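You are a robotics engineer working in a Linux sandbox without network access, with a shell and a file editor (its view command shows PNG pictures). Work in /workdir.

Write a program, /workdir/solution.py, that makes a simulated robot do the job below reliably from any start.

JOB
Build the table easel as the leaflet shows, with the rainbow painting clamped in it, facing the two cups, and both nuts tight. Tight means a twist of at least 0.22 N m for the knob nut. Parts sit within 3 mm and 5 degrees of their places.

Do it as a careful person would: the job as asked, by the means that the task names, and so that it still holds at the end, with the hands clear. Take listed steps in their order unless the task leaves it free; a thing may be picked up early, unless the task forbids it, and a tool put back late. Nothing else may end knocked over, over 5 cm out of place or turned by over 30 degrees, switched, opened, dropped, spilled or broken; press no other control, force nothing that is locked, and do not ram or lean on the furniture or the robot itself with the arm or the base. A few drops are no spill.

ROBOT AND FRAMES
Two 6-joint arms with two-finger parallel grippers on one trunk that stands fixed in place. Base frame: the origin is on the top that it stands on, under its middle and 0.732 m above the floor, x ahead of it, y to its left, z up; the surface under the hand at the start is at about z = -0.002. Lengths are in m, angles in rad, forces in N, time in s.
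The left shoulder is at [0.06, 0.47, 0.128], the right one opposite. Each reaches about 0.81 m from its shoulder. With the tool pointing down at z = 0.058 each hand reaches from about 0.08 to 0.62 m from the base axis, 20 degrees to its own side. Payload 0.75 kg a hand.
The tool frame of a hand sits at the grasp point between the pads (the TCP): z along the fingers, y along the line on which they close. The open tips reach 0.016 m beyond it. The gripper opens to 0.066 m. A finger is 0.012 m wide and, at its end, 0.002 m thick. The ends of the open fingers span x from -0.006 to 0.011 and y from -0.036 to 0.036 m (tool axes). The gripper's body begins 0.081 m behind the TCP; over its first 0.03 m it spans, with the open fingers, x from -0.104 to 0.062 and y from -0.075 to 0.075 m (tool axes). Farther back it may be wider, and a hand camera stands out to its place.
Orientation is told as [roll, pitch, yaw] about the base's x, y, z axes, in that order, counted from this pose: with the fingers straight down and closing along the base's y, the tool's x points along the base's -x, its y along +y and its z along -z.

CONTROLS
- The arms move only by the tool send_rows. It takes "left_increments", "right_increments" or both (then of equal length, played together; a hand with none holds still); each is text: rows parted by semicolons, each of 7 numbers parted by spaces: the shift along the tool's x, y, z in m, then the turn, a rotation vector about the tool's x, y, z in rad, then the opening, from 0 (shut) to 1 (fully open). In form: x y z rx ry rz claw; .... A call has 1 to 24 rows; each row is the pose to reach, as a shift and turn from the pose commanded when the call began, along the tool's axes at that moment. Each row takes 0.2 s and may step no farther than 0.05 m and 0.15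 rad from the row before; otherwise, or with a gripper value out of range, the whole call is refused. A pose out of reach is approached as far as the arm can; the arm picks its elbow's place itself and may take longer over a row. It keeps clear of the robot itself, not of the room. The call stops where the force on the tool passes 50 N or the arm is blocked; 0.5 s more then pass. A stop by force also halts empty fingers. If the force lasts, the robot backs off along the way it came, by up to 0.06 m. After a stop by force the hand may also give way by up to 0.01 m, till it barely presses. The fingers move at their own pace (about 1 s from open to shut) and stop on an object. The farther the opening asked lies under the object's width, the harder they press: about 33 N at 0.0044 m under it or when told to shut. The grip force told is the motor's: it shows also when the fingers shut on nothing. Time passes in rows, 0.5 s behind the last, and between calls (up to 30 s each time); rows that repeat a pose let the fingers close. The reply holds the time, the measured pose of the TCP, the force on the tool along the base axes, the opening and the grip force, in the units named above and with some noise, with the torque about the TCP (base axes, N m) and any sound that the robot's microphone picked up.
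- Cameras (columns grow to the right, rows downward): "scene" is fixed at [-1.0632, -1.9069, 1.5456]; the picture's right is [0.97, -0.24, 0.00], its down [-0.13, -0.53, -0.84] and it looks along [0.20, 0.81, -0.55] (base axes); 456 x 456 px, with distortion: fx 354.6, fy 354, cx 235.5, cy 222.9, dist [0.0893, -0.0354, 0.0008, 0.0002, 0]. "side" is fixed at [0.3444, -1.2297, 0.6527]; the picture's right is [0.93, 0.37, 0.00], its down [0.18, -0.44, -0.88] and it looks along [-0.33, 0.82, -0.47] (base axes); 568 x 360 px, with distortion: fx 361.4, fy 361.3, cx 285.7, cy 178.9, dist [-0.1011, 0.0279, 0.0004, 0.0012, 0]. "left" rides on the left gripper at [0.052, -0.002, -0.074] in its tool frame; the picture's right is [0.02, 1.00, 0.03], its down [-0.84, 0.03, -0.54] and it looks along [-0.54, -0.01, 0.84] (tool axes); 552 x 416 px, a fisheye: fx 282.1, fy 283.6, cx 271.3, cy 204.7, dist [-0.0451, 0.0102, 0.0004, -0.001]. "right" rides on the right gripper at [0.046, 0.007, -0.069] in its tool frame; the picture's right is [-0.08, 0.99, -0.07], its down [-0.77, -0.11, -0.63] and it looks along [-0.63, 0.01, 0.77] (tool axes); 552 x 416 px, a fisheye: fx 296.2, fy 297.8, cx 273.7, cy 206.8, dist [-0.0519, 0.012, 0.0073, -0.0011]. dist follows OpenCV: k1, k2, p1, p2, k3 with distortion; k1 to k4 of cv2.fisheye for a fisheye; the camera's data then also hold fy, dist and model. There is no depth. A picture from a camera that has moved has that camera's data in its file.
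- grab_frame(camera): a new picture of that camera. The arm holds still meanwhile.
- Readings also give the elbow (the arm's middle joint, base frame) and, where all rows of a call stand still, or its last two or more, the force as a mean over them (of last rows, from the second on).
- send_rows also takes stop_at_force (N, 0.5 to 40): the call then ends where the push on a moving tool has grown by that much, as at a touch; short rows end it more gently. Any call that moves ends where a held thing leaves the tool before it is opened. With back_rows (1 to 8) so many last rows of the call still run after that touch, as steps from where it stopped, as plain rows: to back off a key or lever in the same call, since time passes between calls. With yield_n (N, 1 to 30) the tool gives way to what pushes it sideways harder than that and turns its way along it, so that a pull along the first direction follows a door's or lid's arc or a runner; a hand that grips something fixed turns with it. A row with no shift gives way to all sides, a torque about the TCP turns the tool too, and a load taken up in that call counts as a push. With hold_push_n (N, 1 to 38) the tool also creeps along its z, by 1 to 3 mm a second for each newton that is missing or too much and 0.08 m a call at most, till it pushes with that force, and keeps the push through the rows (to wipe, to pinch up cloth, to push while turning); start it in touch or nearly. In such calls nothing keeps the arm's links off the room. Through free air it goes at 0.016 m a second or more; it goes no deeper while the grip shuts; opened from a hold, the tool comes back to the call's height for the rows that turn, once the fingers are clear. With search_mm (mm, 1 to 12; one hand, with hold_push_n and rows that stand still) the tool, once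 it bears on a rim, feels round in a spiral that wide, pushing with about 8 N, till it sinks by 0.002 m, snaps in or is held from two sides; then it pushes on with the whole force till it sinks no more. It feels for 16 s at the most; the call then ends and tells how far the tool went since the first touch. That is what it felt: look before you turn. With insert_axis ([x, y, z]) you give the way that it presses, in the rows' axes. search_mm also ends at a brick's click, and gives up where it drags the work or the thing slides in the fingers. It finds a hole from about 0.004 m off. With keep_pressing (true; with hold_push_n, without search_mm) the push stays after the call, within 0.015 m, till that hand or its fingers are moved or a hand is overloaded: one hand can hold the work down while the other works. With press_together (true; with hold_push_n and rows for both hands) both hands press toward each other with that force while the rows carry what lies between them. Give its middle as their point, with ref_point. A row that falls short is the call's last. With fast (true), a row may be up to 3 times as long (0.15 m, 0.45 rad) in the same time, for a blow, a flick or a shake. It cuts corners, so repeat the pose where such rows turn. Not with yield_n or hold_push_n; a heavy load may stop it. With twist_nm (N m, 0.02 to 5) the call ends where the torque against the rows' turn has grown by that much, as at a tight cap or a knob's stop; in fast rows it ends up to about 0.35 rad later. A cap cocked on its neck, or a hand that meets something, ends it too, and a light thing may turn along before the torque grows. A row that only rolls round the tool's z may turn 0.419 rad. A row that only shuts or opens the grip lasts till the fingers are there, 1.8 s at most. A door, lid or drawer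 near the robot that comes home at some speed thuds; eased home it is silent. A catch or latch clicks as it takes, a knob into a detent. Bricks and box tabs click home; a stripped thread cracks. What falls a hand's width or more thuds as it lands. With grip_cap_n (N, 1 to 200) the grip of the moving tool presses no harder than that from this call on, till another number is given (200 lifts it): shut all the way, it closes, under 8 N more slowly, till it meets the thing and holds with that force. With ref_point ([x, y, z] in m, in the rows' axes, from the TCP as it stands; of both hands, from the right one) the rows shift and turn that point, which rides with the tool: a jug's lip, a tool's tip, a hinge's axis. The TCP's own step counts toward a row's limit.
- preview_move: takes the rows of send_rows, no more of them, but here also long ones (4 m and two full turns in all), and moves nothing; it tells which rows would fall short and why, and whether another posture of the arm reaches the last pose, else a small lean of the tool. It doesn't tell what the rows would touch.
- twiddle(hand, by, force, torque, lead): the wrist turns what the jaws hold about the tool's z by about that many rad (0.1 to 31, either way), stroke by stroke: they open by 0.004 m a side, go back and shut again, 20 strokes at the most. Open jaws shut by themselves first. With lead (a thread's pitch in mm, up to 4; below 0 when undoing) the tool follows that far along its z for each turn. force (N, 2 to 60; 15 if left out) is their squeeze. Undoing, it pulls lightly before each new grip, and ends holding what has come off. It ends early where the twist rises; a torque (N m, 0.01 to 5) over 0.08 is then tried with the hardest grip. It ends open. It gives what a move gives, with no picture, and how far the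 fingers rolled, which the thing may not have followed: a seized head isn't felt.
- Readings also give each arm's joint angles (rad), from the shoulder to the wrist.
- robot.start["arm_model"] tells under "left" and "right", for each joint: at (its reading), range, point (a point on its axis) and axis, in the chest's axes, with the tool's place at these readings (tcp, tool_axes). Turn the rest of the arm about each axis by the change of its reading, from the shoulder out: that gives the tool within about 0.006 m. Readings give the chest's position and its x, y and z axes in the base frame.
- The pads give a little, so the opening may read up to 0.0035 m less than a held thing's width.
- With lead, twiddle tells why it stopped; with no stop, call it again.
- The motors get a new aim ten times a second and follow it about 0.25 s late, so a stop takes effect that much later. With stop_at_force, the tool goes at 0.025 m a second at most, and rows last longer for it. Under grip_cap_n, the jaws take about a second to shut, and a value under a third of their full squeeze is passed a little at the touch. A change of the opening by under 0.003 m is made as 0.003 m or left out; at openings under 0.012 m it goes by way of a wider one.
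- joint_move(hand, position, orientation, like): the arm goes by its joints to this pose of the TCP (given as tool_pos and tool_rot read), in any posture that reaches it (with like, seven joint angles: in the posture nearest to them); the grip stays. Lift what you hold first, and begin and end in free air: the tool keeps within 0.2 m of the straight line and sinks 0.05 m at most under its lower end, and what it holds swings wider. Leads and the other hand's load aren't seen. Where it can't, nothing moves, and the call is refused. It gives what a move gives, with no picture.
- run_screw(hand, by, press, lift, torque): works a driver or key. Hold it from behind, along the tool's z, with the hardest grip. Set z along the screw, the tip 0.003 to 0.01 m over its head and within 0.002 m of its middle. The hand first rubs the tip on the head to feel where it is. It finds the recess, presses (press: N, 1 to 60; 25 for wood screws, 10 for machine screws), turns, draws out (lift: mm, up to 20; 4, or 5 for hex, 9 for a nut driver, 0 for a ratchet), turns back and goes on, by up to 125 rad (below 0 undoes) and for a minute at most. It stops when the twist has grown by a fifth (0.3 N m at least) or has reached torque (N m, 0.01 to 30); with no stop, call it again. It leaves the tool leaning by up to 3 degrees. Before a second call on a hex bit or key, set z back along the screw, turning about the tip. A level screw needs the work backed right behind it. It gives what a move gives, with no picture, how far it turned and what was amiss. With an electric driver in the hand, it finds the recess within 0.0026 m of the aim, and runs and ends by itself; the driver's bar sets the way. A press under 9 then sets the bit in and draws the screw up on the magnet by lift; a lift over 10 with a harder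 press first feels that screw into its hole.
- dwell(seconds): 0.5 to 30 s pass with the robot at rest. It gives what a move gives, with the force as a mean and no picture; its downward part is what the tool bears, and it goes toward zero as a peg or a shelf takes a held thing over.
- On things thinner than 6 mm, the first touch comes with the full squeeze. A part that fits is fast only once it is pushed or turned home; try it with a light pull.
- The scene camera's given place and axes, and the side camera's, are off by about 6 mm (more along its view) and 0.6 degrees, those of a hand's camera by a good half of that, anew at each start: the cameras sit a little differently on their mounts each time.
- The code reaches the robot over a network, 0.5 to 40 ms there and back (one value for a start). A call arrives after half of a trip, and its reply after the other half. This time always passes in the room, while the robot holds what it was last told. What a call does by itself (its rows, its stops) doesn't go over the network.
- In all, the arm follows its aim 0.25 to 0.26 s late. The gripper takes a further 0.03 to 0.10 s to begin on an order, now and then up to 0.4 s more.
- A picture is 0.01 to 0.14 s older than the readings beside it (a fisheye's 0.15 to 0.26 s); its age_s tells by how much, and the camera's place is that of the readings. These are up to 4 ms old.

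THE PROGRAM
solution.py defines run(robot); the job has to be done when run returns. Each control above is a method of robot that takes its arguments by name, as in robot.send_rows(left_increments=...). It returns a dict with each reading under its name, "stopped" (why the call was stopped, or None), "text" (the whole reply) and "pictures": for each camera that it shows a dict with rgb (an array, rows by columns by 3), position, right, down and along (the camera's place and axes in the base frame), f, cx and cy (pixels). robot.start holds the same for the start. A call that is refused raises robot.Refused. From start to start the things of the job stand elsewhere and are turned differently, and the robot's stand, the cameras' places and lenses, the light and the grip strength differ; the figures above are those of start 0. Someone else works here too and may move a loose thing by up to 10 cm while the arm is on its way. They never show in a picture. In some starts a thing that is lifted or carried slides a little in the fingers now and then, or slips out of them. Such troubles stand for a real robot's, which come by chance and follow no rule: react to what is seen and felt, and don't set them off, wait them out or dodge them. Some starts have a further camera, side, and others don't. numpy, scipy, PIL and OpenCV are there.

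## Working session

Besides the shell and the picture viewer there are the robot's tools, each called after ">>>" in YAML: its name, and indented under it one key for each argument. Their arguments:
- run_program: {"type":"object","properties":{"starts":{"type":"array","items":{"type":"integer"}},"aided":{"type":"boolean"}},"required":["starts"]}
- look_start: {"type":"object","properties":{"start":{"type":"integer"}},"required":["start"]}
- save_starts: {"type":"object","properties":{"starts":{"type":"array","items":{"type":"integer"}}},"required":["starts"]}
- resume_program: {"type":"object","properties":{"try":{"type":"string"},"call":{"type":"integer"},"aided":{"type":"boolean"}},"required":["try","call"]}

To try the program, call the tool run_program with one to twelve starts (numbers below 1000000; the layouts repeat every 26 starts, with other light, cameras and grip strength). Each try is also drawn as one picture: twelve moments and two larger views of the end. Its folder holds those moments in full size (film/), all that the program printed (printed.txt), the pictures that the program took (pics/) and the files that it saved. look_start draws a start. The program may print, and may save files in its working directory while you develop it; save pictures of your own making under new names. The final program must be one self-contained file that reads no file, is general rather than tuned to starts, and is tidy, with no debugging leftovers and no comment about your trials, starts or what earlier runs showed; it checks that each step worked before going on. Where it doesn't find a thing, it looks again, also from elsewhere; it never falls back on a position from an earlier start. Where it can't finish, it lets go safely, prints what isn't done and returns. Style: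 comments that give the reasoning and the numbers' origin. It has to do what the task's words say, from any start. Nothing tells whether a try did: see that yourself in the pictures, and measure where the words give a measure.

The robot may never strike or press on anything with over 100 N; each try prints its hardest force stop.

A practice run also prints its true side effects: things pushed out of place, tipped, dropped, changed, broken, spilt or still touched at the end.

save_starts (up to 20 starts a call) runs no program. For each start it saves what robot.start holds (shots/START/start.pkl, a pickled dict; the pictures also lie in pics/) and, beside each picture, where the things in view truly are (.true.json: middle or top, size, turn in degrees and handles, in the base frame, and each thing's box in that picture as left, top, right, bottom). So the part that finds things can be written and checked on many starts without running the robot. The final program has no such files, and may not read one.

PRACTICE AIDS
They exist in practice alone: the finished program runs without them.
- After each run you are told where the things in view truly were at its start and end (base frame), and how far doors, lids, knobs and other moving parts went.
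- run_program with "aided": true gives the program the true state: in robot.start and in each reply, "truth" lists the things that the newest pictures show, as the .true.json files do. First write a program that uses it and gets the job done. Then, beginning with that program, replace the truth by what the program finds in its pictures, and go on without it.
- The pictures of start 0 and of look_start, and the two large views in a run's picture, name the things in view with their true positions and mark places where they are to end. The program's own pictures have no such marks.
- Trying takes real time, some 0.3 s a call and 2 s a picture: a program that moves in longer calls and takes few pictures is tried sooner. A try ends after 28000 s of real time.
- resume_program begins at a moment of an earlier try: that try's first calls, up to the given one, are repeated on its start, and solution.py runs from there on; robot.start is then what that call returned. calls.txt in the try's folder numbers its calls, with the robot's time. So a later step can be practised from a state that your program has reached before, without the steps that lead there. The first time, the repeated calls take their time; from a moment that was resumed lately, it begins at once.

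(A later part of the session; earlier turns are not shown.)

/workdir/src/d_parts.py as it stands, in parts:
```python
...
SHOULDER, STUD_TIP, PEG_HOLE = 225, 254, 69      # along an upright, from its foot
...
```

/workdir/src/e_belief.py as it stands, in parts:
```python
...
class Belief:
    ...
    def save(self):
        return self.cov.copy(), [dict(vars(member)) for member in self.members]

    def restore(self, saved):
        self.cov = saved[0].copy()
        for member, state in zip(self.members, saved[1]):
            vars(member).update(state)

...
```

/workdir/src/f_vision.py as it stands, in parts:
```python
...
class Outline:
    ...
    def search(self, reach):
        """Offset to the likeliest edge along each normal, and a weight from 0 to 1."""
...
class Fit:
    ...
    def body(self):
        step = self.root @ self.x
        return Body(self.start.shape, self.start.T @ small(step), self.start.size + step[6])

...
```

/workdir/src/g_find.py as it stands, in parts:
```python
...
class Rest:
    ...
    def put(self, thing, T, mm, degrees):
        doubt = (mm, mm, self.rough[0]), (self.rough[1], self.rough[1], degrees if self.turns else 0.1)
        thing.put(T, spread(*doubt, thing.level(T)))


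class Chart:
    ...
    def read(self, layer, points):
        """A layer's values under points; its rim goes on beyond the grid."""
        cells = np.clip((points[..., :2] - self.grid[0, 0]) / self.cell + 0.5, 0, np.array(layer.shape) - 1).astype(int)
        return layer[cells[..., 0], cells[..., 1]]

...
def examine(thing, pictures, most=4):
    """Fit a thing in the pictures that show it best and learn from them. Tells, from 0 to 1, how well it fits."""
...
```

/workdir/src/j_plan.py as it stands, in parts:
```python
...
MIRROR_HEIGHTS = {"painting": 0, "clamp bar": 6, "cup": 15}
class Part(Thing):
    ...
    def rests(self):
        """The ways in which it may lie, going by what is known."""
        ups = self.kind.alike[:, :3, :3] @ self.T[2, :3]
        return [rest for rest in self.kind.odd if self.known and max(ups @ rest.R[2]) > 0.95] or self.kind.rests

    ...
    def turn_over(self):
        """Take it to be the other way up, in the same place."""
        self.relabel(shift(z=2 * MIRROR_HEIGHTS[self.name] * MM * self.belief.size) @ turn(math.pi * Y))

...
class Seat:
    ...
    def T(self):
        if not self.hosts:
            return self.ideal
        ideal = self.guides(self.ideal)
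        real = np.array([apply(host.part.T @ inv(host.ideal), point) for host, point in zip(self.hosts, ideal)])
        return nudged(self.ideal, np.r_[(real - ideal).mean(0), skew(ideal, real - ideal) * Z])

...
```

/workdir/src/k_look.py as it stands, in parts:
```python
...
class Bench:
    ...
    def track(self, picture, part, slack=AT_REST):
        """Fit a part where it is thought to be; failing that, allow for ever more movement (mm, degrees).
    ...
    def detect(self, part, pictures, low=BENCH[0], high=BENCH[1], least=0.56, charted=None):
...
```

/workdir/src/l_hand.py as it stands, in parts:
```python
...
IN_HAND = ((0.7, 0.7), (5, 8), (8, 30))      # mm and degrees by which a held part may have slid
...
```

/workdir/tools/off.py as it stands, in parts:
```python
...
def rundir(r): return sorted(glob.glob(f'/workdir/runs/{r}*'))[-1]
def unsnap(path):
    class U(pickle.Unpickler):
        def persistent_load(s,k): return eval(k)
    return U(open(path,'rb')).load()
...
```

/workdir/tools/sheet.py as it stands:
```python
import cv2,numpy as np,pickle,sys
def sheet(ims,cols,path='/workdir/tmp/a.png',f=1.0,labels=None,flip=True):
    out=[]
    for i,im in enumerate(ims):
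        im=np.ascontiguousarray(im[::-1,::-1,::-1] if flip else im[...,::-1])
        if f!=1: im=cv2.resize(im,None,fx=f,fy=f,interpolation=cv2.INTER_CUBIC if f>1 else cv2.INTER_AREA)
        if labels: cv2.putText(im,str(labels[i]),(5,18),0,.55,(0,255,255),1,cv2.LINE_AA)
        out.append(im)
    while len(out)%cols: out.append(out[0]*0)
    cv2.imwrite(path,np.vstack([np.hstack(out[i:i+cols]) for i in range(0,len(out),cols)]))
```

```bash
cd /workdir; sed -n 1,135p src/g_find.py; sed -n 1,118p src/j_plan.py
```

```text
# ----------------------------------------------------------------------------
# Finding things on the table
# ----------------------------------------------------------------------------

class Rest:
    """A way for a shape to lie: which of its axes is up, and the mm between it and the table.

    rough says how unsure that is (mm of height, degrees of tilt); turns is how often its outline
    repeats in a full turn (0: it is round).
    """

    def __init__(self, shape, up=Z, lift=0, rough=(0.3, 0.3), turns=1):
        self.shape, self.rough, self.turns = shape, rough, turns
        self.R = frame(up, X if abs(up[0]) < 0.9 else Z).T
        self.lift = lift * MM - ((shape.corners - shape.middle) @ self.R[2]).min()
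        # Its edges as seen from straight above: place, inward direction and material.
        tops = shape.faces @ self.R[2] > 0.05
        k = np.flatnonzero(tops.sum(1) == 1)
        inward = -unit(shape.faces[k, tops[k].argmin(1)] @ self.R.T * [1, 1, 0])
        to = shape.points[k] + 0.6 * MM * inward @ self.R - 99 * self.R[2]
        depth, stuff, _, _ = shape.cast(99 * self.R[2], unit(to))
        shown = abs(depth - np.linalg.norm(to, axis=1)) < 4 * MM
        points, inward = (shape.points[k][shown] - shape.middle) @ self.R.T, inward[shown]
        J = np.c_[inward[:, :2], np.cross(points, inward)[:, 2] / shape.radius]
        share = np.sqrt(np.einsum("ni,ij,nj->n", J, np.linalg.inv(J.T @ J + np.eye(3)), J))
        k = np.searchsorted(np.cumsum(share) / share.sum(), (np.arange(48) + 0.5) / 48)
        self.points, self.stuff, self.ways = points[k], stuff[shown][k], np.arctan2(inward[k, 1], inward[k, 0])

    def at(self, xy, yaw, size):
        R = rot(yaw * Z) @ self.R
        return pose(R, np.r_[xy, self.lift * size] - R @ self.shape.middle * size)

    def put(self, thing, T, mm, degrees):
        doubt = (mm, mm, self.rough[0]), (self.rough[1], self.rough[1], degrees if self.turns else 0.1)
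        thing.put(T, spread(*doubt, thing.level(T)))


class Chart:
    """Pictures laid over a grid on the table. What lies at the chosen height adds up; the rest smears out."""

    def __init__(self, pictures, low, high, cell=2.5 * MM):
        self.pictures, self.cell, self.layers = pictures, cell, {}
        self.grid = np.moveaxis(np.mgrid[low[0]:high[0]:cell, low[1]:high[1]:cell], 0, -1).astype(np.float32)

    def views(self, height, slant=2.1):
        """For each picture: its pixel for each cell, the cells it shows from near enough, and their distance."""
        points = np.dstack([self.grid, np.full(self.grid.shape[:2], height)])
        for picture in self.pictures:
            pixels = picture.locate().project(points)
            far = np.linalg.norm(points - picture.eye, axis=2)
            shown = far < np.minimum(picture.sight[picture.cell(pixels)], slant * (picture.eye[2] - height))
            yield picture, pixels, shown, far[shown]

    def read(self, layer, points):
        """A layer's values under points; its rim goes on beyond the grid."""
        cells = np.clip((points[..., :2] - self.grid[0, 0]) / self.cell + 0.5, 0, np.array(layer.shape) - 1).astype(int)
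        return layer[cells[..., 0], cells[..., 1]]

    def edges(self, stuff, height):
        """For 12 directions, 0 to 1 in each cell: is there an edge with the material on that side?"""
        if (stuff, height) not in self.layers:
            weights = np.ones(self.grid.shape[:2], np.float32)
            total = np.array([0.15 * weights] * 12)
            for picture, pixels, shown, far in self.views(height):
                along_x, along_y = [g[shown] for g in np.gradient(pixels, axis=(0, 1))]
                cells, weight = picture.cell(pixels[shown]), far ** -3
                weights[shown] += weight
                for i, angle in enumerate(np.arange(12) * math.pi / 6):
                    tangent = math.cos(angle) * along_y - math.sin(angle) * along_x
                    way = np.round(np.arctan2(tangent[:, 0], -tangent[:, 1]) * 6 / math.pi).astype(int) % 12
                    off = picture.edge_distance(stuff)[(way, *cells)] * far / (4 * picture.focal[0] * 1.2 * self.cell)
                    total[i][shown] += weight / (1 + off ** 2)
            self.layers[stuff, height] = total / weights
        return self.layers[stuff, height]

    def candidates(self, rest, size, most):
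        """The poses at which a resting shape's outline fits best, with their scores."""
        heights = np.round((rest.points[:, 2] + rest.lift) * size / (4 * MM)) * 4 * MM
        pad, (rows, columns) = int(rest.shape.radius * size / self.cell) + 1, self.grid.shape[:2]
        layers = {key: np.pad(self.edges(*key), ((0, 0), (pad, pad), (pad, pad)))
                  for key in sorted(set(zip(rest.stuff, heights)))}
        yaws = np.arange(0, 2 * math.pi / rest.turns, min(0.2, 2.2 / pad)) if rest.turns else [0]
        peaks = []
        for yaw in yaws:
            score = np.zeros((rows, columns), np.float32)
            places = np.round(rest.points @ rot(yaw * Z).T * size / self.cell).astype(int) + pad
            ways = np.round((rest.ways + yaw) * 6 / math.pi).astype(int) % 12
            for (i, j, _), way, *key in zip(places, ways, rest.stuff, heights):
                score += layers[tuple(key)][way, i:i + rows, j:j + columns]
            top = np.flatnonzero(score >= cv2.dilate(score, np.ones((9, 9))))
            peaks += [(score.flat[k] / len(ways), self.grid.reshape(-1, 2)[k], yaw)
                      for k in top[np.argsort(-score.flat[top])[:most]]]
        chosen = []
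        for score, xy, yaw in sorted(peaks, key=lambda peak: -peak[0]):
            if len(chosen) < most and all(norm(xy - p) > 10 * self.cell or abs(wrap(yaw - a)) > 0.7
                                          for _, p, a in chosen):
                chosen.append((score, xy, yaw))
        return [(score, rest, rest.at(xy, yaw, size)) for score, xy, yaw in chosen]


def prominence(picture, body):
    """How much of a body a picture shows, and how large."""
    points = body.world(body.shape.points[::len(body.shape.points) // 40])
    return picture.locate().shows(points).mean() ** 2 / norm(body.middle - picture.eye)


def examine(thing, pictures, most=4):
    """Fit a thing in the pictures that show it best and learn from them. Tells, from 0 to 1, how well it fits."""
    found = total = 0.0
    for picture in sorted(pictures, key=lambda p: -prominence(p, thing.body))[:most]:
        fit = Fit(picture, thing)
        if fit.count >= 12:
            found += fit.count * (fit.quality * fit.colour_match() - 0.01 * norm(fit.x))
            total += fit.count
            if found < 0.3 * total:
                break
            if fit.quality > 0.55:
                fit.accept()
    return found / (total + 8)


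def choose(thing, candidates, pictures, mm=4, least=0.5):
    """Try the candidate poses in turn and keep the best, if it fits well enough."""
    belief = thing.belief
    before, best = belief.save(), (least, None)
    for _, rest, T in candidates:
        points = Body(thing.shape, T, belief.size).world(thing.shape.points[::5])
        if all((body.distance(points) < 0).mean() < 0.15 for body in belief.bodies(but=[thing])):
            rest.put(thing, T, mm, min(8, mm * MM / thing.shape.radius / DEG))
            # Far to the side lie the things of other benches, so there a find has to be more convincing.
            quality = examine(thing, pictures) - 0.2 * ramp(abs(points[:, 1].mean()), 0.56, 0.68)
            # So has one that was free to tilt, all the more if it has sunk into the table.
            sunk = -thing.body.world(thing.shape.corners)[:, 2].min()


# ----------------------------------------------------------------------------
# The kinds of parts: how they lie, where they are held, and where they go
# ----------------------------------------------------------------------------

def ring(count, axis=Z):
    return [turn(axis * 2 * math.pi * i / count) for i in range(count)]


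class Kind:
    """rests: how such a part usually lies, on the bare table or on something.
    odd: its other axes that may be up after a fall.
    alike: turns that leave it the same. guides: its points that have to meet their counterparts, in mm.
    pinches: point, closing axis, width, the side that the fingers come from (or any), and a cost.
    From that side the tips end 7 mm past the point, however the hand leans.
    """

    def __init__(self, name, shape, rests, odd, alike, guides, pinches):
        self.name, self.shape, self.alike, self.guides = name, shape, np.array(alike), np.array(guides) * MM
        self.rests = [Rest(shape, *rest) for rest in rests]
        self.odd = [Rest(shape, up, 0, (1, 2), sum(self.alike[:, :3, :3] @ up @ up > 0.99) % 12) for up in odd]
        low = {tuple(rest.R[2].round() + 0): rest for rest in self.odd + self.rests[::-1] if rest.lift < 35 * MM}
        # The same again, fallen onto something.
        self.propped = [Rest(shape, rest.R[2], 14, (8, 12), rest.turns) for rest in low.values()]
        grasps, up = {}, self.rests[0].R[2]
        # Only turns about the upright axis give further grasps; the others would just tip the fingers.
        level = [same for same in alike if abs(up @ same[:3, :3] @ up) > 0.99]
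        for (point, closing, width, side, cost), same, sign in itertools.product(pinches, level, (1, -1)):
            square = pose(frame(np.roll(closing, 1), np.cross(sign * closing, np.roll(closing, 1))))
            for tool in ring(24, closing) @ square:
                across, _, ahead = -side @ tool[:3, :3]
                if ahead > -0.01:
                    T = same @ moved(tool, (point + side * (7 * ahead + 6 * abs(across) - 7)) * MM)
                    grasps[(T.round(5) + 0.0).tobytes()] = T, width * MM, cost
        self.pads, self.widths, self.costs = [np.array(column) for column in zip(*grasps.values())]

    def grasps(self, size):
        """The tool's pose in the part's axes for each grasp."""
        return scaled(self.pads, size) @ shift(*-PAD)

    def openings(self, size):
        return np.minimum(self.widths * size + 12 * MM, OPEN)


def scaled(T, size):
    T = np.array(T)
    T[..., :3, 3] *= size
    return T


FLAT, SAME, ANY = (0.3, 0.3), ring(1), np.zeros(3)
ENDS_AND_FACES = [a @ b for a in ring(2) for b in ring(2, X)]
MIDDLE, HOLES = [(0, 0, 0)], [(x, 0, 0) for x in POSTS]
KINDS = {kind.name: kind for kind in (
    Kind("base", BASE, [(Z,)], [], SAME, MIDDLE,
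         [((x, y, z), X, 22, Z, cost) for x in (-89.25, 89.25) for y, z, cost in ((54, 13, 0), (-75, 23, 1))]),
    Kind("clamp bar", CLAMP_BAR, [(unit((0, -10, 49)), 0, (1, 2)), (Z, -1, (3, 5))], [-Z, Y, -Y, X, -X], SAME, HOLES,
         [((x, -13, 10.2), Y, 54, Z, abs(x) / 100) for x in (0, -22, 22, -42, 42, -72, 72)]
         + [((x, -13, 2.5), Y, 54, -Z, 1) for x in (-72, 72)]
         + [((x, y, 6), Z, 12, np.sign(y) * Y, 1) for x in (-42, 42) for y in (7, -33)]),
    Kind("ledge", LEDGE, [(Z,)], [-Z, unit((0, -11, -29)), Y, -Y, X, -X], SAME, HOLES,
         [((x, 1.5, 24), Y, 25, Z, abs(x) / 40) for x in (0, -30, 30, -56, 56, -66, 66, -76, 76)]
         + [((x, -13, 6), Y, 54, -Z, 2) for x in (-72, 72)]
         + [((x, y, width / 2), Z, width, np.sign(y) * Y, 2)
            for x in (0, -76, 76) for y, width in ((7, 32), (-35, 21))]),
    Kind("painting", PAINTING, [(Z, 3, (4, 1)), (Y, 2, (3, 4), 2), (unit(3 * Y + Z), 1, (3, 5)), (-Y, 2, (3, 4))],
         [-Z, X, -X], SAME, [(x, 0, -51) for x in POSTS],
         [((x, 0, z), Y, 16, ANY, abs(x) / 100)
          for x in (0, -26, 26, -52, 52) for z in (-40, 0, 40) if z or abs(x) > 50]),
    Kind("upright", UPRIGHT, [(X, 14, (4, 3)), (X, 2, (4, 3))], [Y], ring(2), MIDDLE,
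         [(2 * side + z * Z, closing, width, side, (z - 115) ** 2 / 2000)
          for z in (60, 100, 115, 135, 160, 190) for closing, width, side in ((Y, 14, ANY), (X, 20, Y))]),
    Kind("foot rail", FOOT_RAIL, [(Z, 0, FLAT, 2)], [Y], ENDS_AND_FACES, HOLES,
         [((x, 0, 1.5), Y, 32, Z, x / 60) for x in (0, 30, 56, 66, 76)] + [((0, 4, 0), Z, 16, Y, 0)]),
    Kind("head rail", HEAD_RAIL, [(Z, 0, FLAT, 2)], [Y], ENDS_AND_FACES, HOLES,
         [((x, 0, 3.3), Y, 26, Z, x / 100) for x in (0, 20, 38)] + [((0, 3, 0), Z, 12, Y, 0)]),
    Kind("nut", NUT, [(Z, 0, FLAT, 0)], [-Z, X], ring(12), [(0, 0, -7)],
         [((0, 0, 3), Y, 30, Z, 0), ((0, 0, -2.5), Y, 30, -Z, 1)]),
    Kind("cup", CUP, [(Z, 0, FLAT, 0)], [-Z, X], ring(12), MIDDLE,
         [((0, 0, 22), Y, 36, ANY, 0), ((0, 0, 14), Y, 36, -Z, 1)]),
    # The tips have to pass a peg's axis, but stay above the rails of its cradle, 5 mm below that.
    # Where the hand has to lean across the cradle, it takes the peg by its ends.
    Kind("peg", PEG, [(X, 8, (1.5, 1)), (X, 0, (1, 1))], [Z], ring(24), [(0, 0, 19)],
         [((4.2, 0, -13), Y, 16, X, 0), ((1.8, 0, -2.5), Z, 43, X, 1)]),
)}

# Turned over about these heights (mm), these parts have nearly the same outline.
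MIRROR_HEIGHTS = {"painting": 0, "clamp bar": 6, "cup": 15}


class Part(Thing):
    tries = 0      # how often it has been gone for since it was last lifted

    def __init__(self, belief, kind):
        super().__init__(belief, kind.name, kind.shape)
        self.kind, self.seat, self.missed, self.tumbled = kind, None, False, False

    @property
    def rests(self):
        """The ways in which it may lie, going by what is known."""
        ups = self.kind.alike[:, :3, :3] @ self.T[2, :3]
        return [rest for rest in self.kind.odd if self.known and max(ups @ rest.R[2]) > 0.95] or self.kind.rests

    @property
    def needs_both_hands(self):
        return self.name == "painting" and abs(self.T[2, 1]) > 0.7

    def turn_over(self):
        """Take it to be the other way up, in the same place."""
        self.relabel(shift(z=2 * MIRROR_HEIGHTS[self.name] * MM * self.belief.size) @ turn(math.pi * Y))

    def fall(self):
        """Till it has been seen again, a part that was lost counts as lying right below."""
        self.put(Rest(self.shape, self.T[2, :3]).at(self.body.middle[:2], 0, self.belief.size), spread(20, 20))
        self.tumbled = True
```

```bash
cd /workdir; cat tools/off.py | head -70; cat tools/hooks.py | head -90; du -sh runs; df -h /workdir | tail -1; for r in runs/06*; do echo -n "$r $(ls $r/st 2>/dev/null | grep -c '^p'); "; done
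```

```text
"""Offline access to dev runs: from off import *; job=ck('016_start9',151); show('016_start9',[43,44])"""
import sys,glob,os;sys.path.insert(0,'/workdir/tools')
exec(open('/workdir/tools/dev.py').read())
Job.only=lambda *a:0
class Fake:
    Refused=Exception
    def preview_move(s,**k): return {'text':''}
DEV={'robot':Fake()}
def rundir(r): return sorted(glob.glob(f'/workdir/runs/{r}*'))[-1]
def unsnap(path):
    class U(pickle.Unpickler):
        def persistent_load(s,k): return eval(k)
    return U(open(path,'rb')).load()
def ck(r,n=None): return unsnap(f'{rundir(r)}/st/c{n:04d}.pkl' if n else sorted(glob.glob(rundir(r)+'/st/c*'))[-1])[0]
def pic(r,n):
    p,job,tr=unsnap(f'{rundir(r)}/st/p{n:03d}.pkl');p.rgb=p.rgb.astype(np.float32)
    if glob.glob(rundir(r)+'/st/c*'): job.ground=ck(r).ground
    return p,job,tr
def show(r,ns,cols=2,f=1.5,raw=False,crop=None):
    ims=[]
    for n in ns:
        p,job,tr=pic(r,n)
        im=cv2.resize(p.rgb.astype(np.uint8),None,fx=f,fy=f,interpolation=cv2.INTER_CUBIC) if raw else overlay(p,job.belief,f,mask=False)
        if crop: im=im[::-1,::-1][int(crop[1]*f):int(crop[3]*f),int(crop[0]*f):int(crop[2]*f)][::-1,::-1]
        ims.append(im)
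    sheet(ims,min(cols,len(ims)),labels=list(ns))
if __name__=='__main__':
    a=sys.argv;show(a[1],eval('list(%s)'%a[2]) if 'range' in a[2] else [int(x) for x in a[2].split(',')],**eval('dict(%s)'%(a[3] if len(a)>3 else '')))
# ---- development hooks (not part of the final program)
import resource,pickle,os,sys,time,traceback,io
np.set_printoptions(precision=2,suppress=True,linewidth=200)
DEV=dict(calls=0,pic=0,t0=time.time(),log=None,truth={},pending=None,clock=0)
def LOG(*a,level=1):
    if DEV['log'] is None: DEV['log']=open('log.txt','w')
    print('%d|%4d'%(level,DEV['calls']),*a,file=DEV['log'],flush=True)
    if level==0: print(*a)
class Proxy:
    def __init__(s,r): s.r=r;s.start=r.start;s.Refused=r.Refused
    def __getattr__(s,n):
        def f(**k):
            DEV['calls']+=1;o=getattr(s.r,n)(**k);DEV['reply']=o if 'left_width' in o else DEV.get('reply');DEV['clock']=o.get('clock',DEV['clock'])
            if n=='grab_frame': DEV['truth']=o.get('truth') or []
            elif n!='preview_move':
                x=[l for l in o['text'].split('\n') if 'joints allow' not in l and not l.startswith(('left_','right_','chest','clock','truth','stops so far')) and l.strip()]
                if x: LOG('SAID',n,x,o['stopped'])
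            return o
        return f
def _globals():
    G={id(v):k for k,v in globals().items() if isinstance(v,Shape)};G.update({id(v):'KINDS[%r]'%k for k,v in KINDS.items()});return G
def snapshot(obj,path):
    G=_globals()
    class P(pickle.Pickler):
        def persistent_id(s,o):
            if isinstance(o,Proxy): return 'DEV["robot"]'
            if isinstance(o,type) and globals().get(o.__name__) is o: return o.__name__
            return G.get(id(o))
    P(open(path,'wb')).dump(obj)
def unsnap(path):
    class U(pickle.Unpickler):
        def persistent_load(s,k): return eval(k)
    return U(open(path,'rb')).load()
def flush_pic():
    """Save the last picture with the state after it was used."""
    if DEV['pending']:
        n,p,tr=DEV['pending'];DEV['pending']=None;job=DEV['job'];rgb,g=p.rgb,job.ground
        p=copy.copy(p);p.rgb,job.ground=rgb.astype(np.uint8),None
        for k in('sight','tones','ink','edges'): vars(p).pop(k,None)
        snapshot((p,job,tr),'st/p%03d.pkl'%n);job.ground=g
_pic,_call=Arm.picture,Arm.call
def picture(s):
    flush_pic();p=_pic(s);DEV['pic']+=1;LOG('PIC',DEV['pic'],s.side);DEV['pending']=(DEV['pic'],p,DEV['truth']);return p
def call(s,*a,**k): flush_pic();return _call(s,*a,**k)
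Arm.picture,Arm.call=picture,call
def mark(name):
    job=DEV['job'];flush_pic();job.ground.chart.pictures=[]
    snapshot((job,DEV['calls'],DEV['pic']),'st/c%04d.pkl'%DEV['calls']);LOG('MARK',name,'real',round(time.time()-DEV['t0']),'cpu',round(time.process_time()),'clock',DEV['clock'],'rss',resource.getrusage(0).ru_maxrss//1024)
def begin(robot):
    os.makedirs('st',exist_ok=True);DEV['robot']=Proxy(robot);DEV['reply']=robot.start
    if RESUME and robot.start.get('clock',1)>0: DEV['job'],DEV['calls'],DEV['pic']=min(map(unsnap,RESUME),key=lambda s:sum(norm(a.q-a.kin.from_reading(robot.start[a.side+'_joint angles'])) for a in s[0].arms))
    else: DEV['job']=Job(DEV['robot'])
    return DEV['job']
RESUME=None
MARK=mark
NAMES={'base':'easel base','peg':'ledge peg','painting':'rainbow painting','nut':'knob nut','cup':'steel cup'}
def TRUE(seat):
    """True offset (easel axes, mm) of the seat's part from its place, and its tilt, where the truth shows it."""
    for t in DEV['truth']:
        if t['name']=='easel base': DEV['base']=t
    b=DEV.get('base');c=[t for t in DEV['truth'] if t['name']==NAMES.get(seat.kind.name,seat.kind.name)]
    if not b or not c: return ''
    s=b['size'][0]/.2;R=rot(b['yaw']*DEG*Z);o=[((np.array(t['centre'])-b['centre'])@R+BASE.middle*s-apply(seat.local,seat.kind.shape.middle)*s)*1e3 for t in c]
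    k=np.argmin([norm(v) for v in o]);return 'TRUE %s tilt %s'%(o[k].round(1),c[k].get('tilt'))

# Tries run side by side in little memory: one at a time does the survey's large computation.
import fcntl,ctypes
_choose,_view=choose,Bench.view
def choose(thing,c,pictures,**k):
    if len(pictures)>10 and not DEV.get('lock'): DEV['lock']=open('/workdir/tmp/lock%d'%(os.getpid()%2),'w');fcntl.flock(DEV['lock'],fcntl.LOCK_EX)
    return _choose(thing,c,pictures,**k)
def view(s,*a,**k):
    if DEV.get('lock'):
        flush_pic()
        for p in s.ground.chart.pictures: vars(p).clear()
        Picture.likeness.cache_clear();Picture.edge_distance.cache_clear();DEV.pop('lock').close()
    ctypes.CDLL('libc.so.6').malloc_trim(0);return _view(s,*a,**k)
Bench.view=view

def TR(name): return [(t['centre'],t['yaw'],t.get('tilt')) for t in DEV['reply'].get('truth') or [] if name in t['name']]
27G	runs
/dev/vda        252G   29G   53G  36% /
runs/060_start158 257; runs/060_start159 236; runs/060_start163 41; runs/060_start165 249; runs/060_start167 273; runs/060_start170 236; runs/060_start171 227; runs/061_start163 266; runs/061_start172 432; runs/061_start174 288; runs/061_start175 330; runs/061_start177 55; runs/061_start178 239; runs/061_start179 245; runs/062_start172 300; runs/062_start175 253; runs/062_start177 258; runs/062_start180 263; runs/062_start181 236; runs/062_start184 266; runs/062_start188 229; runs/063_start208 0; runs/063_start209 0; runs/063_start212 0; runs/063_start213 0; runs/063_start216 0; runs/064_start216 0; 
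```

```bash
cd /workdir; cat tools/dev.py; cat > tmp/t6.py <<'E'
from off import *
import re
MIRROR_HEIGHTS['upright']=SHOULDER/2
runs=sys.argv[1:]
for r in runs:
    L=open(rundir(r)+'/log.txt').read().split('\n')
    for i,l in enumerate(L):
        if re.search(r'take \w+ upright',l):
            ns=[int(x.split()[-2]) for x in L[i:i+120] if ' PIC ' in x][:2]
            out=[]
            for n in ns:
              for wrong in (0,1):
                p,job,tr=unsnap(f'{rundir(r)}/st/p{n:03d}.pkl');p.rgb=p.rgb.astype(np.float32)
                part=p.arm.load
                if not part: continue
                if wrong: part.turn_over()
                a=job.track(p,part,IN_HAND) or 0
                part.turn_over()
                b=job.track(p,part,IN_HAND) or 0
                out.append('%s %.2f %.2f'%(('R','W')[wrong],a,b))
              out.append('|')
            print(r,ns,' '.join(out),l.split('upright')[1])
E
nproc; (tools/py tmp/t6.py 060_start158 060_start159 060_start165 060_start167 060_start170 060_start171 > tmp/o1.txt &  tools/py tmp/t6.py 061_start163 061_start172 061_start174 061_start175 061_start178 061_start179 > tmp/o2.txt & tools/py tmp/t6.py 062_start177 062_start180 062_start181 062_start184 062_start188 > tmp/o3.txt; wait); cat tmp/o[123].txt | grep -v '^ *fit' | cut -c1-150
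```

```text
import sys,glob,pickle,time;sys.path.insert(0,'/workdir/tools')
for _f in sorted(glob.glob('/workdir/src/*.py')): exec(compile(open(_f).read(),_f,'exec'))
VERB=0
def LOG(*a,level=1):
    if VERB: print(*a)
def MARK(*a): pass
def TRUE(*a): return ''
from sheet import sheet
from truth import truth
np.set_printoptions(precision=2,suppress=True,linewidth=220)
SHAPES={'easel base':BASE,'upright':UPRIGHT,'foot rail':FOOT_RAIL,'ledge peg':PEG,'ledge':LEDGE,'rainbow painting':PAINTING,'clamp bar':CLAMP_BAR,'head rail':HEAD_RAIL,'knob nut':NUT,'steel cup':CUP}
def scale_of(T): return np.mean([t['size'][0]*1e3/n for t in T for k,n in(('easel base',200),('ledge',168),('head rail',160)) if t['name']==k]+[t['size'][2]*1e3/254 for t in T if t['name']=='upright'])
def overlay(p,belief,f=2,mask=True):
    p.locate();im=p.rgb.copy()
    if mask: im[p.sight<1]=im[p.sight<1]*.7+[0,0,70]
    im=cv2.resize(im.astype(np.uint8),None,fx=f,fy=f,interpolation=cv2.INTER_CUBIC)
    for t in belief.things:
        if t.known:
            o=Outline(p,t.body,belief.bodies(but=[t]))
            for u,s in zip(o.pixels,o.faint): cv2.circle(im,tuple(int(round((a*f+(f-1)/2)*16)) for a in u),int(7*f),(0,0,255) if s else (0,255,0),-1,cv2.LINE_AA,4)
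    return im
def load(s,run='007'):
    st=pickle.load(open(f'/workdir/shots/{s}/start.pkl','rb'));d=pickle.load(open(f'/workdir/runs/{run}_start{s}/log.pkl','rb'))
    B=Belief();arms={h:ArmModel(B,st,h) for h in d};P=[]
    for h,a in arms.items():
        for p in d[h]['pics']:
            a.q=p['q'];a.width=p['w'];P.append(Picture(p['c'],a,(np.zeros((0,3)),np.zeros(0))));P[-1].tag=p['tag'];P[-1].truth=p['truth']
    return B,arms,P
def boot(s):
    B,arms,P=load(s)
    for a in arms.values(): learn_camera(a,[p for p in P if p.arm is a and p.width>.06])
    Q=[p for p in P if p.width>.06];base=Thing(B,'easel base',BASE);r=Rest(BASE);LOW,HIGH=(-.03,-.72),(.72,.66)
    C=sorted([c for p in Q for c in Chart([p],LOW,HIGH,.006).candidates(r,1,2)],key=lambda c:-c[0])[:3]
    choose(base,C,Q,30);examine(base,P,10)
    for n,r in(('ledge',Rest(LEDGE)),('foot rail',Rest(FOOT_RAIL,turns=2))):
        t=Thing(B,n,r.shape);choose(t,Chart(Q,LOW,HIGH).candidates(r,B.size,2),Q);examine(t,P,8)
    return B,arms,P

def TR(*a): return ''
2
060_start158 [41, 42] | |  [  0.   0. 115.] [-1.  0.  0.] [-0.  0. -1.]
060_start158 [50, 51] | |  [  0.   0. 115.] [-1.  0.  0.] [-0.  0. -1.]
060_start159 [31, 32] | |  [  0.   0. 115.] [-1.  0.  0.] [-0.  0. -1.]
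060_start159 [39, 40] | |  [  0.   0. 115.] [-0.97  0.   -0.26] [ 0.26 -0.   -0.97]
060_start165 [31, 32] | |  [  0.   0. 135.] [-1.  0.  0.] [-0.  0. -1.]
060_start165 [43, 44] | |  [  0.   0. 115.] [-0.97  0.   -0.26] [ 0.26 -0.   -0.97]
060_start167 [36, 37] | |  [  0.   0. 115.] [-0.97  0.   -0.26] [ 0.26 -0.   -0.97]
060_start167 [43, 44] | |  [  0.   0. 115.] [-0.97  0.   -0.26] [ 0.26 -0.   -0.97]
060_start170 [36, 37] | |  [  0.   0. 115.] [-1.  0.  0.] [-0.  0. -1.]
060_start170 [43, 44] | |  [  0.   0. 115.] [-0.97  0.   -0.26] [ 0.26 -0.   -0.97]
060_start171 [28, 29] | |  [  0.   0. 160.] [-0.71  0.   -0.71] [ 0.71 -0.   -0.71]
060_start171 [36, 37] | |  [  0.   0. 115.] [-0.97  0.   -0.26] [-0.26  0.    0.97]
061_start163 [36, 37] | |  [  0.   0. 115.] [-1.  0.  0.] [-0.  0. -1.]
061_start163 [48, 49] | |  [  0.   0. 115.] [-0.97  0.   -0.26] [ 0.26 -0.   -0.97]
061_start172 [41, 42] | |  [  0.   0. 115.] [-1.  0.  0.] [-0.  0. -1.]
061_start172 [54, 55] | |  [  0.   0. 115.] [-1.  0.  0.] [-0.  0. -1.]
061_start174 [66, 67] | |  [  0.   0. 115.] [-1.  0.  0.] [-0.  0. -1.]
061_start174 [72, 73] | |  [  0.   0. 115.] [-1.  0.  0.] [-0.  0. -1.]
061_start174 [76, 77] | |  [  0.   0. 115.] [-1.  0.  0.] [-0.  0. -1.]
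061_start174 [87, 88] | |  [  0.     3.31 115.  ] [ 0.   -0.97 -0.26] [ 0.   -0.26  0.97]
061_start175 [46, 47] | |  [  0.   0. 115.] [-1.  0.  0.] [-0.  0. -1.]
061_start175 [58, 59] | |  [  0.   0. 115.] [-0.97  0.   -0.26] [ 0.26 -0.   -0.97]
061_start178 [40, 41] | |  [  0.   0. 115.] [-1.  0.  0.] [-0.  0. -1.]
061_start178 [48, 49] | |  [  0.   0. 115.] [-0.97  0.   -0.26] [ 0.26 -0.   -0.97]
061_start179 [41, 42] | |  [  0.   0. 115.] [-1.  0.  0.] [-0.  0. -1.]
061_start179 [49, 50] | |  [  0.   0. 115.] [-0.97  0.   -0.26] [ 0.26 -0.   -0.97]
062_start177 [36, 37] | |  [  0.   0. 115.] [-1.  0.  0.] [-0.  0. -1.]
062_start177 [45, 46] | |  [  0.   0. 100.] [-1.  0.  0.] [-0.  0. -1.]
062_start180 [36, 37] | |  [  0.   0. 115.] [-0.97  0.   -0.26] [ 0.26 -0.   -0.97]
062_start180 [49, 50] | |  [  0.   0. 115.] [-0.97  0.   -0.26] [ 0.26 -0.   -0.97]
062_start181 [36, 37] | |  [  0.   0. 115.] [-1.  0.  0.] [-0.  0. -1.]
062_start181 [45, 46] | |  [  0.   0. 115.] [-0.97  0.   -0.26] [ 0.26 -0.   -0.97]
062_start184 [41, 42] | |  [  0.   0. 115.] [-1.  0.  0.] [-0.  0. -1.]
062_start184 [49, 50] | |  [  0.   0. 115.] [-0.97  0.   -0.26] [-0.26  0.    0.97]
062_start188 [36, 37] | |  [  0.   0. 190.] [-0.71  0.   -0.71] [ 0.71 -0.   -0.71]
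062_start188 [44, 45] | |  [  0.   0. 115.] [-0.97  0.   -0.26] [-0.26  0.    0.97]
```

```bash
cd /workdir; sed -i 's/\]\[:2\]$/][2:4]/; s/l.split(.upright.)\[1\]/l.split("[")[-1]/' tmp/t6.py; (tools/py tmp/t6.py 060_start158 060_start159 060_start165 060_start167 060_start170 060_start171 062_start177 062_start180 > tmp/o1.txt &  tools/py tmp/t6.py 061_start163 061_start172 061_start174 061_start175 061_start178 061_start179  062_start181 062_start184 062_start188 > tmp/o2.txt ; wait); cat tmp/o[12].txt | grep -v '^ *fit' | cut -c10-150
```

```text
158 [43, 44] R 0.31 0.26 W 0.26 0.31 | R 0.33 0.28 W 0.28 0.33 | -0.  0. -1.]
158 [52, 53] R 0.78 0.76 W 0.77 0.78 | R 0.41 0.32 W 0.32 0.41 | -0.  0. -1.]
159 [33, 34] R 0.77 0.76 W 0.76 0.77 | R 0.49 0.45 W 0.45 0.49 | -0.  0. -1.]
159 [41, 42] R 0.84 0.78 W 0.78 0.84 | R 0.81 0.72 W 0.72 0.82 |  0.26 -0.   -0.97]
165 [33, 34] R 0.89 0.63 W 0.64 0.89 | R 0.79 0.53 W 0.54 0.78 | -0.  0. -1.]
165 [45, 46] R 0.75 0.65 W 0.66 0.76 | R 0.78 0.65 W 0.65 0.79 |  0.26 -0.   -0.97]
167 [38, 39] R 0.81 0.80 W 0.80 0.81 | R 0.80 0.70 W 0.70 0.80 |  0.26 -0.   -0.97]
167 [45, 46] R 0.84 0.80 W 0.80 0.84 | R 0.79 0.63 W 0.71 0.79 |  0.26 -0.   -0.97]
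170 [38, 39] R 0.74 0.56 W 0.57 0.73 | R 0.48 0.36 W 0.36 0.48 | -0.  0. -1.]
170 [45, 46] R 0.87 0.67 W 0.66 0.87 | R 0.72 0.52 W 0.51 0.71 |  0.26 -0.   -0.97]
171 [30, 31] R 0.85 0.65 W 0.64 0.85 | R 0.67 0.47 W 0.49 0.67 |  0.71 -0.   -0.71]
171 [38, 39] R 0.90 0.64 W 0.64 0.90 | R 0.85 0.62 W 0.62 0.86 | -0.26  0.    0.97]
177 [38, 39] R 0.85 0.72 W 0.72 0.85 | R 0.88 0.83 W 0.83 0.88 | -0.  0. -1.]
177 [47, 48] R 0.74 0.68 W 0.68 0.74 | R 0.85 0.79 W 0.79 0.84 | -0.  0. -1.]
180 [38, 39] R 0.82 0.74 W 0.74 0.82 | R 0.63 0.54 W 0.54 0.64 |  0.26 -0.   -0.97]
180 [51, 52] R 0.77 0.70 W 0.69 0.76 | R 0.67 0.55 W 0.55 0.67 |  0.26 -0.   -0.97]
163 [38, 39] R 0.74 0.74 W 0.74 0.74 | R 0.42 0.35 W 0.35 0.42 | -0.  0. -1.]
163 [50, 51] R 0.68 0.62 W 0.62 0.67 | R 0.61 0.51 W 0.51 0.61 |  0.26 -0.   -0.97]
172 [43, 44] R 0.50 0.43 W 0.44 0.50 | R 0.39 0.33 W 0.33 0.39 | -0.  0. -1.]
172 [56, 57] R 0.39 0.33 W 0.33 0.39 | R 0.49 0.35 W 0.35 0.49 | -0.  0. -1.]
174 [68, 69] | | -0.  0. -1.]
174 [74, 75] | | -0.  0. -1.]
174 [78, 79] R 0.80 0.74 W 0.75 0.80 | R 0.60 0.47 W 0.47 0.60 | -0.  0. -1.]
174 [89, 90] R 0.95 0.93 W 0.93 0.95 | R 0.92 0.83 W 0.83 0.93 |  0.   -0.26  0.97]
175 [48, 49] R 0.76 0.71 W 0.72 0.76 | R 0.68 0.60 W 0.60 0.67 | -0.  0. -1.]
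175 [60, 61] R 0.79 0.78 W 0.78 0.79 | R 0.80 0.68 W 0.67 0.80 |  0.26 -0.   -0.97]
178 [42, 43] R 0.77 0.77 W 0.79 0.77 | R 0.46 0.38 W 0.38 0.46 | -0.  0. -1.]
178 [50, 51] R 0.81 0.71 W 0.71 0.80 | R 0.64 0.55 W 0.56 0.64 |  0.26 -0.   -0.97]
179 [43, 44] R 0.81 0.80 W 0.80 0.81 | R 0.62 0.56 W 0.56 0.62 | -0.  0. -1.]
179 [51, 52] R 0.76 0.70 W 0.71 0.76 | R 0.80 0.65 W 0.65 0.80 |  0.26 -0.   -0.97]
181 [38, 39] R 0.85 0.68 W 0.68 0.85 | R 0.54 0.41 W 0.41 0.54 | -0.  0. -1.]
181 [47, 48] R 0.86 0.72 W 0.72 0.84 | R 0.63 0.51 W 0.50 0.63 |  0.26 -0.   -0.97]
184 [43, 44] R 0.52 0.46 W 0.47 0.52 | R 0.69 0.64 W 0.62 0.69 | -0.  0. -1.]
184 [51, 52] R 0.96 0.70 W 0.70 0.96 | R 0.88 0.63 W 0.64 0.88 | -0.26  0.    0.97]
188 [38, 39] R 0.87 0.63 W 0.63 0.87 | R 0.73 0.48 W 0.48 0.73 |  0.71 -0.   -0.71]
188 [46, 47] R 0.85 0.62 W 0.62 0.85 | R 0.79 0.54 W 0.56 0.79 | -0.26  0.    0.97]
```

```bash
cd /workdir; sed -n 135,146p src/g_find.py; grep -n "^STANDOFF" src/*.py; cat > tmp/t7.py <<'E'
from off import *
import re
MIRROR_HEIGHTS['upright']=SHOULDER/2
runs=sys.argv[1:]
for r in runs:
    L=open(rundir(r)+'/log.txt').read().split('\n')
    for i,l in enumerate(L):
        if re.search(r'take \w+ upright',l):
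            ns=[int(x.split()[-2]) for x in L[:i] if ' PIC ' in x][-1:]
            out=[]
            for n in ns:
                p,job,tr=unsnap(f'{rundir(r)}/st/p{n:03d}.pkl');p.rgb=p.rgb.astype(np.float32)
                _,j2,_=unsnap(f'{rundir(r)}/st/p{n+3:03d}.pkl')
                k=[j2.parts.index(a.load) for a in j2.arms if a.load]
                if not k: continue
                part=job.parts[k[0]];s=job.belief.save()
                for wrong in (0,1):
                    if wrong: part.turn_over()
                    part.rests[0].put(part,part.T,4,2)
                    out.append('%.2f'%examine(part,[p]));job.belief.restore(s)
                part.turn_over();q=job.track(p,part);m=part.body.middle;z=part.T[:3,2].copy()
                b=job.detect(part,[p],m[:2]-.06,m[:2]+.06,max(.6,q+.02))
                out.append('inspect from wrong: %.2f %s %s'%(q,b,'FIXED' if z@part.T[:3,2]<0 else 'stays'))
            print(r,ns,' '.join(out))
E
(tools/py tmp/t7.py 060_start158 060_start159 060_start165 060_start167 060_start170 060_start171 062_start177 062_start180 > tmp/o1.txt &  tools/py tmp/t7.py 061_start163 061_start172 061_start174 061_start175 061_start178 061_start179  062_start181 062_start184 062_start188 > tmp/o2.txt ; wait); cat tmp/o[12].txt | grep -v '^ *fit' | cut -c10-150
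```

```text
            sunk = -thing.body.world(thing.shape.corners)[:, 2].min()
            quality -= (rest.rough[1] > 10) * (0.06 + ramp(sunk, 3 * MM, 30 * MM))
            LOG(thing.name, "cand", round(float(_), 2), (apply(T, thing.shape.middle) * 1e3).round(), round(heading(T[:3, :3] @ rest.R[0]) / DEG), round(quality, 2), level=2)
            if quality > best[0]:
                best = quality, belief.save()
            belief.restore(before)
    if best[1]:
        belief.restore(best[1])
    return best[0] if best[1] else 0


BENCH = (-0.05, -0.82), (0.76, 0.82)      # the part of the table that the hands can get at
src/j_plan.py:222:STANDOFF = 30 * MM      # free moves begin and end this far from a grasp or a seat
158 [40] 0.81 0.61 inspect from wrong: 0.59 0.7680793360343453 FIXED
158 [49] 0.90 0.76 inspect from wrong: 0.71 0.8953370111888316 FIXED
159 [30] 0.87 0.84 inspect from wrong: 0.85 0.8876757324342256 FIXED
159 [38] 0.93 0.76 inspect from wrong: 0.74 0.9268067507105026 FIXED
165 [30] 0.87 0.66 inspect from wrong: 0.60 0.9244292989362457 FIXED
165 [42] 0.90 0.80 inspect from wrong: 0.83 0.8864789318033283 FIXED
167 [35] 0.92 0.77 inspect from wrong: 0.79 0.9088427836203449 FIXED
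167 [42] 0.92 0.76 inspect from wrong: 0.77 0.9097598694672692 FIXED
170 [35] 0.83 0.66 inspect from wrong: 0.66 0.8219417867822957 FIXED
170 [42] 0.91 0.56 inspect from wrong: 0.60 0.892517430362641 FIXED
171 [27] 0.94 0.83 inspect from wrong: 0.87 0.9383280917871214 FIXED
171 [35] 0.91 0.86 inspect from wrong: 0.90 0 stays
177 [35] 0.93 0.79 inspect from wrong: 0.78 0.9187620340827632 FIXED
177 [44] 0.92 0.64 inspect from wrong: 0.68 0.9131325743030528 FIXED
180 [35] 0.88 0.80 inspect from wrong: 0.77 0.9066661780439705 FIXED
180 [48] 0.80 0.74 inspect from wrong: 0.81 0 stays
163 [35] 0.82 0.67 inspect from wrong: 0.75 0.845565214425563 FIXED
163 [47] 0.92 0.75 inspect from wrong: 0.75 0.9077105380251506 FIXED
172 [40] 0.79 0.74 inspect from wrong: 0.65 0.7181332370413984 FIXED
172 [53] 0.86 0.76 inspect from wrong: 0.75 0.8462651766287851 FIXED
174 [65] 
174 [71] 
174 [75] 0.91 0.78 inspect from wrong: 0.80 0.9068395840806245 FIXED
174 [86] 0.64 0.68 inspect from wrong: 0.73 0 stays
175 [45] 0.87 0.80 inspect from wrong: 0.77 0.8740334260665702 FIXED
175 [57] 0.90 0.70 inspect from wrong: 0.72 0.8292576618551469 FIXED
178 [39] 0.95 0.77 inspect from wrong: 0.78 0.92212253516782 FIXED
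178 [47] 0.94 0.60 inspect from wrong: 0.70 0.9203928254278734 FIXED
179 [40] 0.91 0.75 inspect from wrong: 0.75 0.9016144897635503 FIXED
179 [48] 0.85 0.64 inspect from wrong: 0.70 0.8250220005279313 FIXED
181 [35] 0.87 0.76 inspect from wrong: 0.80 0.8565671152586046 FIXED
181 [44] 0.95 0.77 inspect from wrong: 0.76 0.9314439034426004 FIXED
184 [40] 0.92 0.65 inspect from wrong: 0.72 0.9206168772805532 FIXED
184 [48] 0.85 0.78 inspect from wrong: 0.71 0.7981545915992722 FIXED
188 [35] 0.82 0.75 inspect from wrong: 0.68 0.8417629612390597 FIXED
188 [43] 0.90 0.75 inspect from wrong: 0.73 0.9053063293500422 FIXED
```

```bash
cd /workdir; grep -h " face " runs/05[89]*/log.txt runs/06*/log.txt | python3 -c "
import sys,re
for k in ('painting','clamp'):
    pass
L=[(l.split('face ')[1].split(' 0')[0],)+tuple(map(float,re.findall(r' (\d\.?\d*)',l.split('face')[1])[:2])) for l in sys.stdin]
for k in ('painting','clamp'): print(k,sorted(round(a-b,2) for n,a,b in L if n.startswith(k)))
"; grep -h "TROUBLE" runs/059*/log.txt runs/06*/log.txt | cut -d' ' -f2- | sed 's/^ *[0-9]* *//; s/[0-9]\+/N/g; s/left\|right/X/g' | cut -c1-110 | sort | uniq -c | sort -rn
```

```text
painting [0.6, 0.61, 0.63, 0.63, 0.64, 0.65, 0.66, 0.67, 0.68, 0.68, 0.69, 0.7, 0.71, 0.73, 0.74, 0.74, 0.74, 0.74, 0.75, 0.77, 0.77, 0.77, 0.78, 0.78, 0.79, 0.79, 0.8, 0.81, 0.81, 0.82, 0.86]
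clamp [0.06, 0.08, 0.09, 0.1, 0.1, 0.1, 0.11, 0.12, 0.12, 0.12, 0.12, 0.13, 0.13, 0.13, 0.14, 0.16, 0.16, 0.16, 0.17, 0.17, 0.18, 0.19, 0.2, 0.2, 0.2, 0.25, 0.26, 0.27, 0.32, 0.33]
      9 TROUBLE the X arm was stopped: out of reach
      8 TROUBLE no hand has a way to handle the clamp bar
      7 TROUBLE no hand has a way to handle the foot rail
      6 TROUBLE a head rail is nowhere to be seen
      5 TROUBLE as it is held now, the cup can't be put in
      3 TROUBLE the foot rail slipped out of the X hand
      3 TROUBLE the fingers didn't close on the peg
      3 TROUBLE the cup slipped out of the X hand
      2 TROUBLE the ledge slipped out of the X hand
      2 TROUBLE the X arm was stopped: stopped in row N (X hand): the force on the tool passed its limit at N N (the r
      2 TROUBLE something is in the X hand's way
      1 TROUBLE the upX slipped out of the X hand
      1 TROUBLE the upX is no longer where it was
      1 TROUBLE the peg isn't in its place
      1 TROUBLE the peg has turned in the fingers
      1 TROUBLE the painting slipped out of the X hand
      1 TROUBLE the head rail slipped out of the X hand
      1 TROUBLE the foot rail is no longer where it was
      1 TROUBLE the foot rail has turned in the fingers
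      1 TROUBLE the fingers didn't close on the upX
      1 TROUBLE the fingers didn't close on the head rail
      1 TROUBLE the fingers didn't close on the cup
      1 TROUBLE the fingers didn't close on the base
      1 TROUBLE the cup has turned in the fingers
      1 TROUBLE the clamp bar slipped out of the X hand
      1 TROUBLE no hand has a way to handle the head rail
      1 TROUBLE as it is held now, the peg can't be put in
      1 TROUBLE a cup is nowhere to be seen
```

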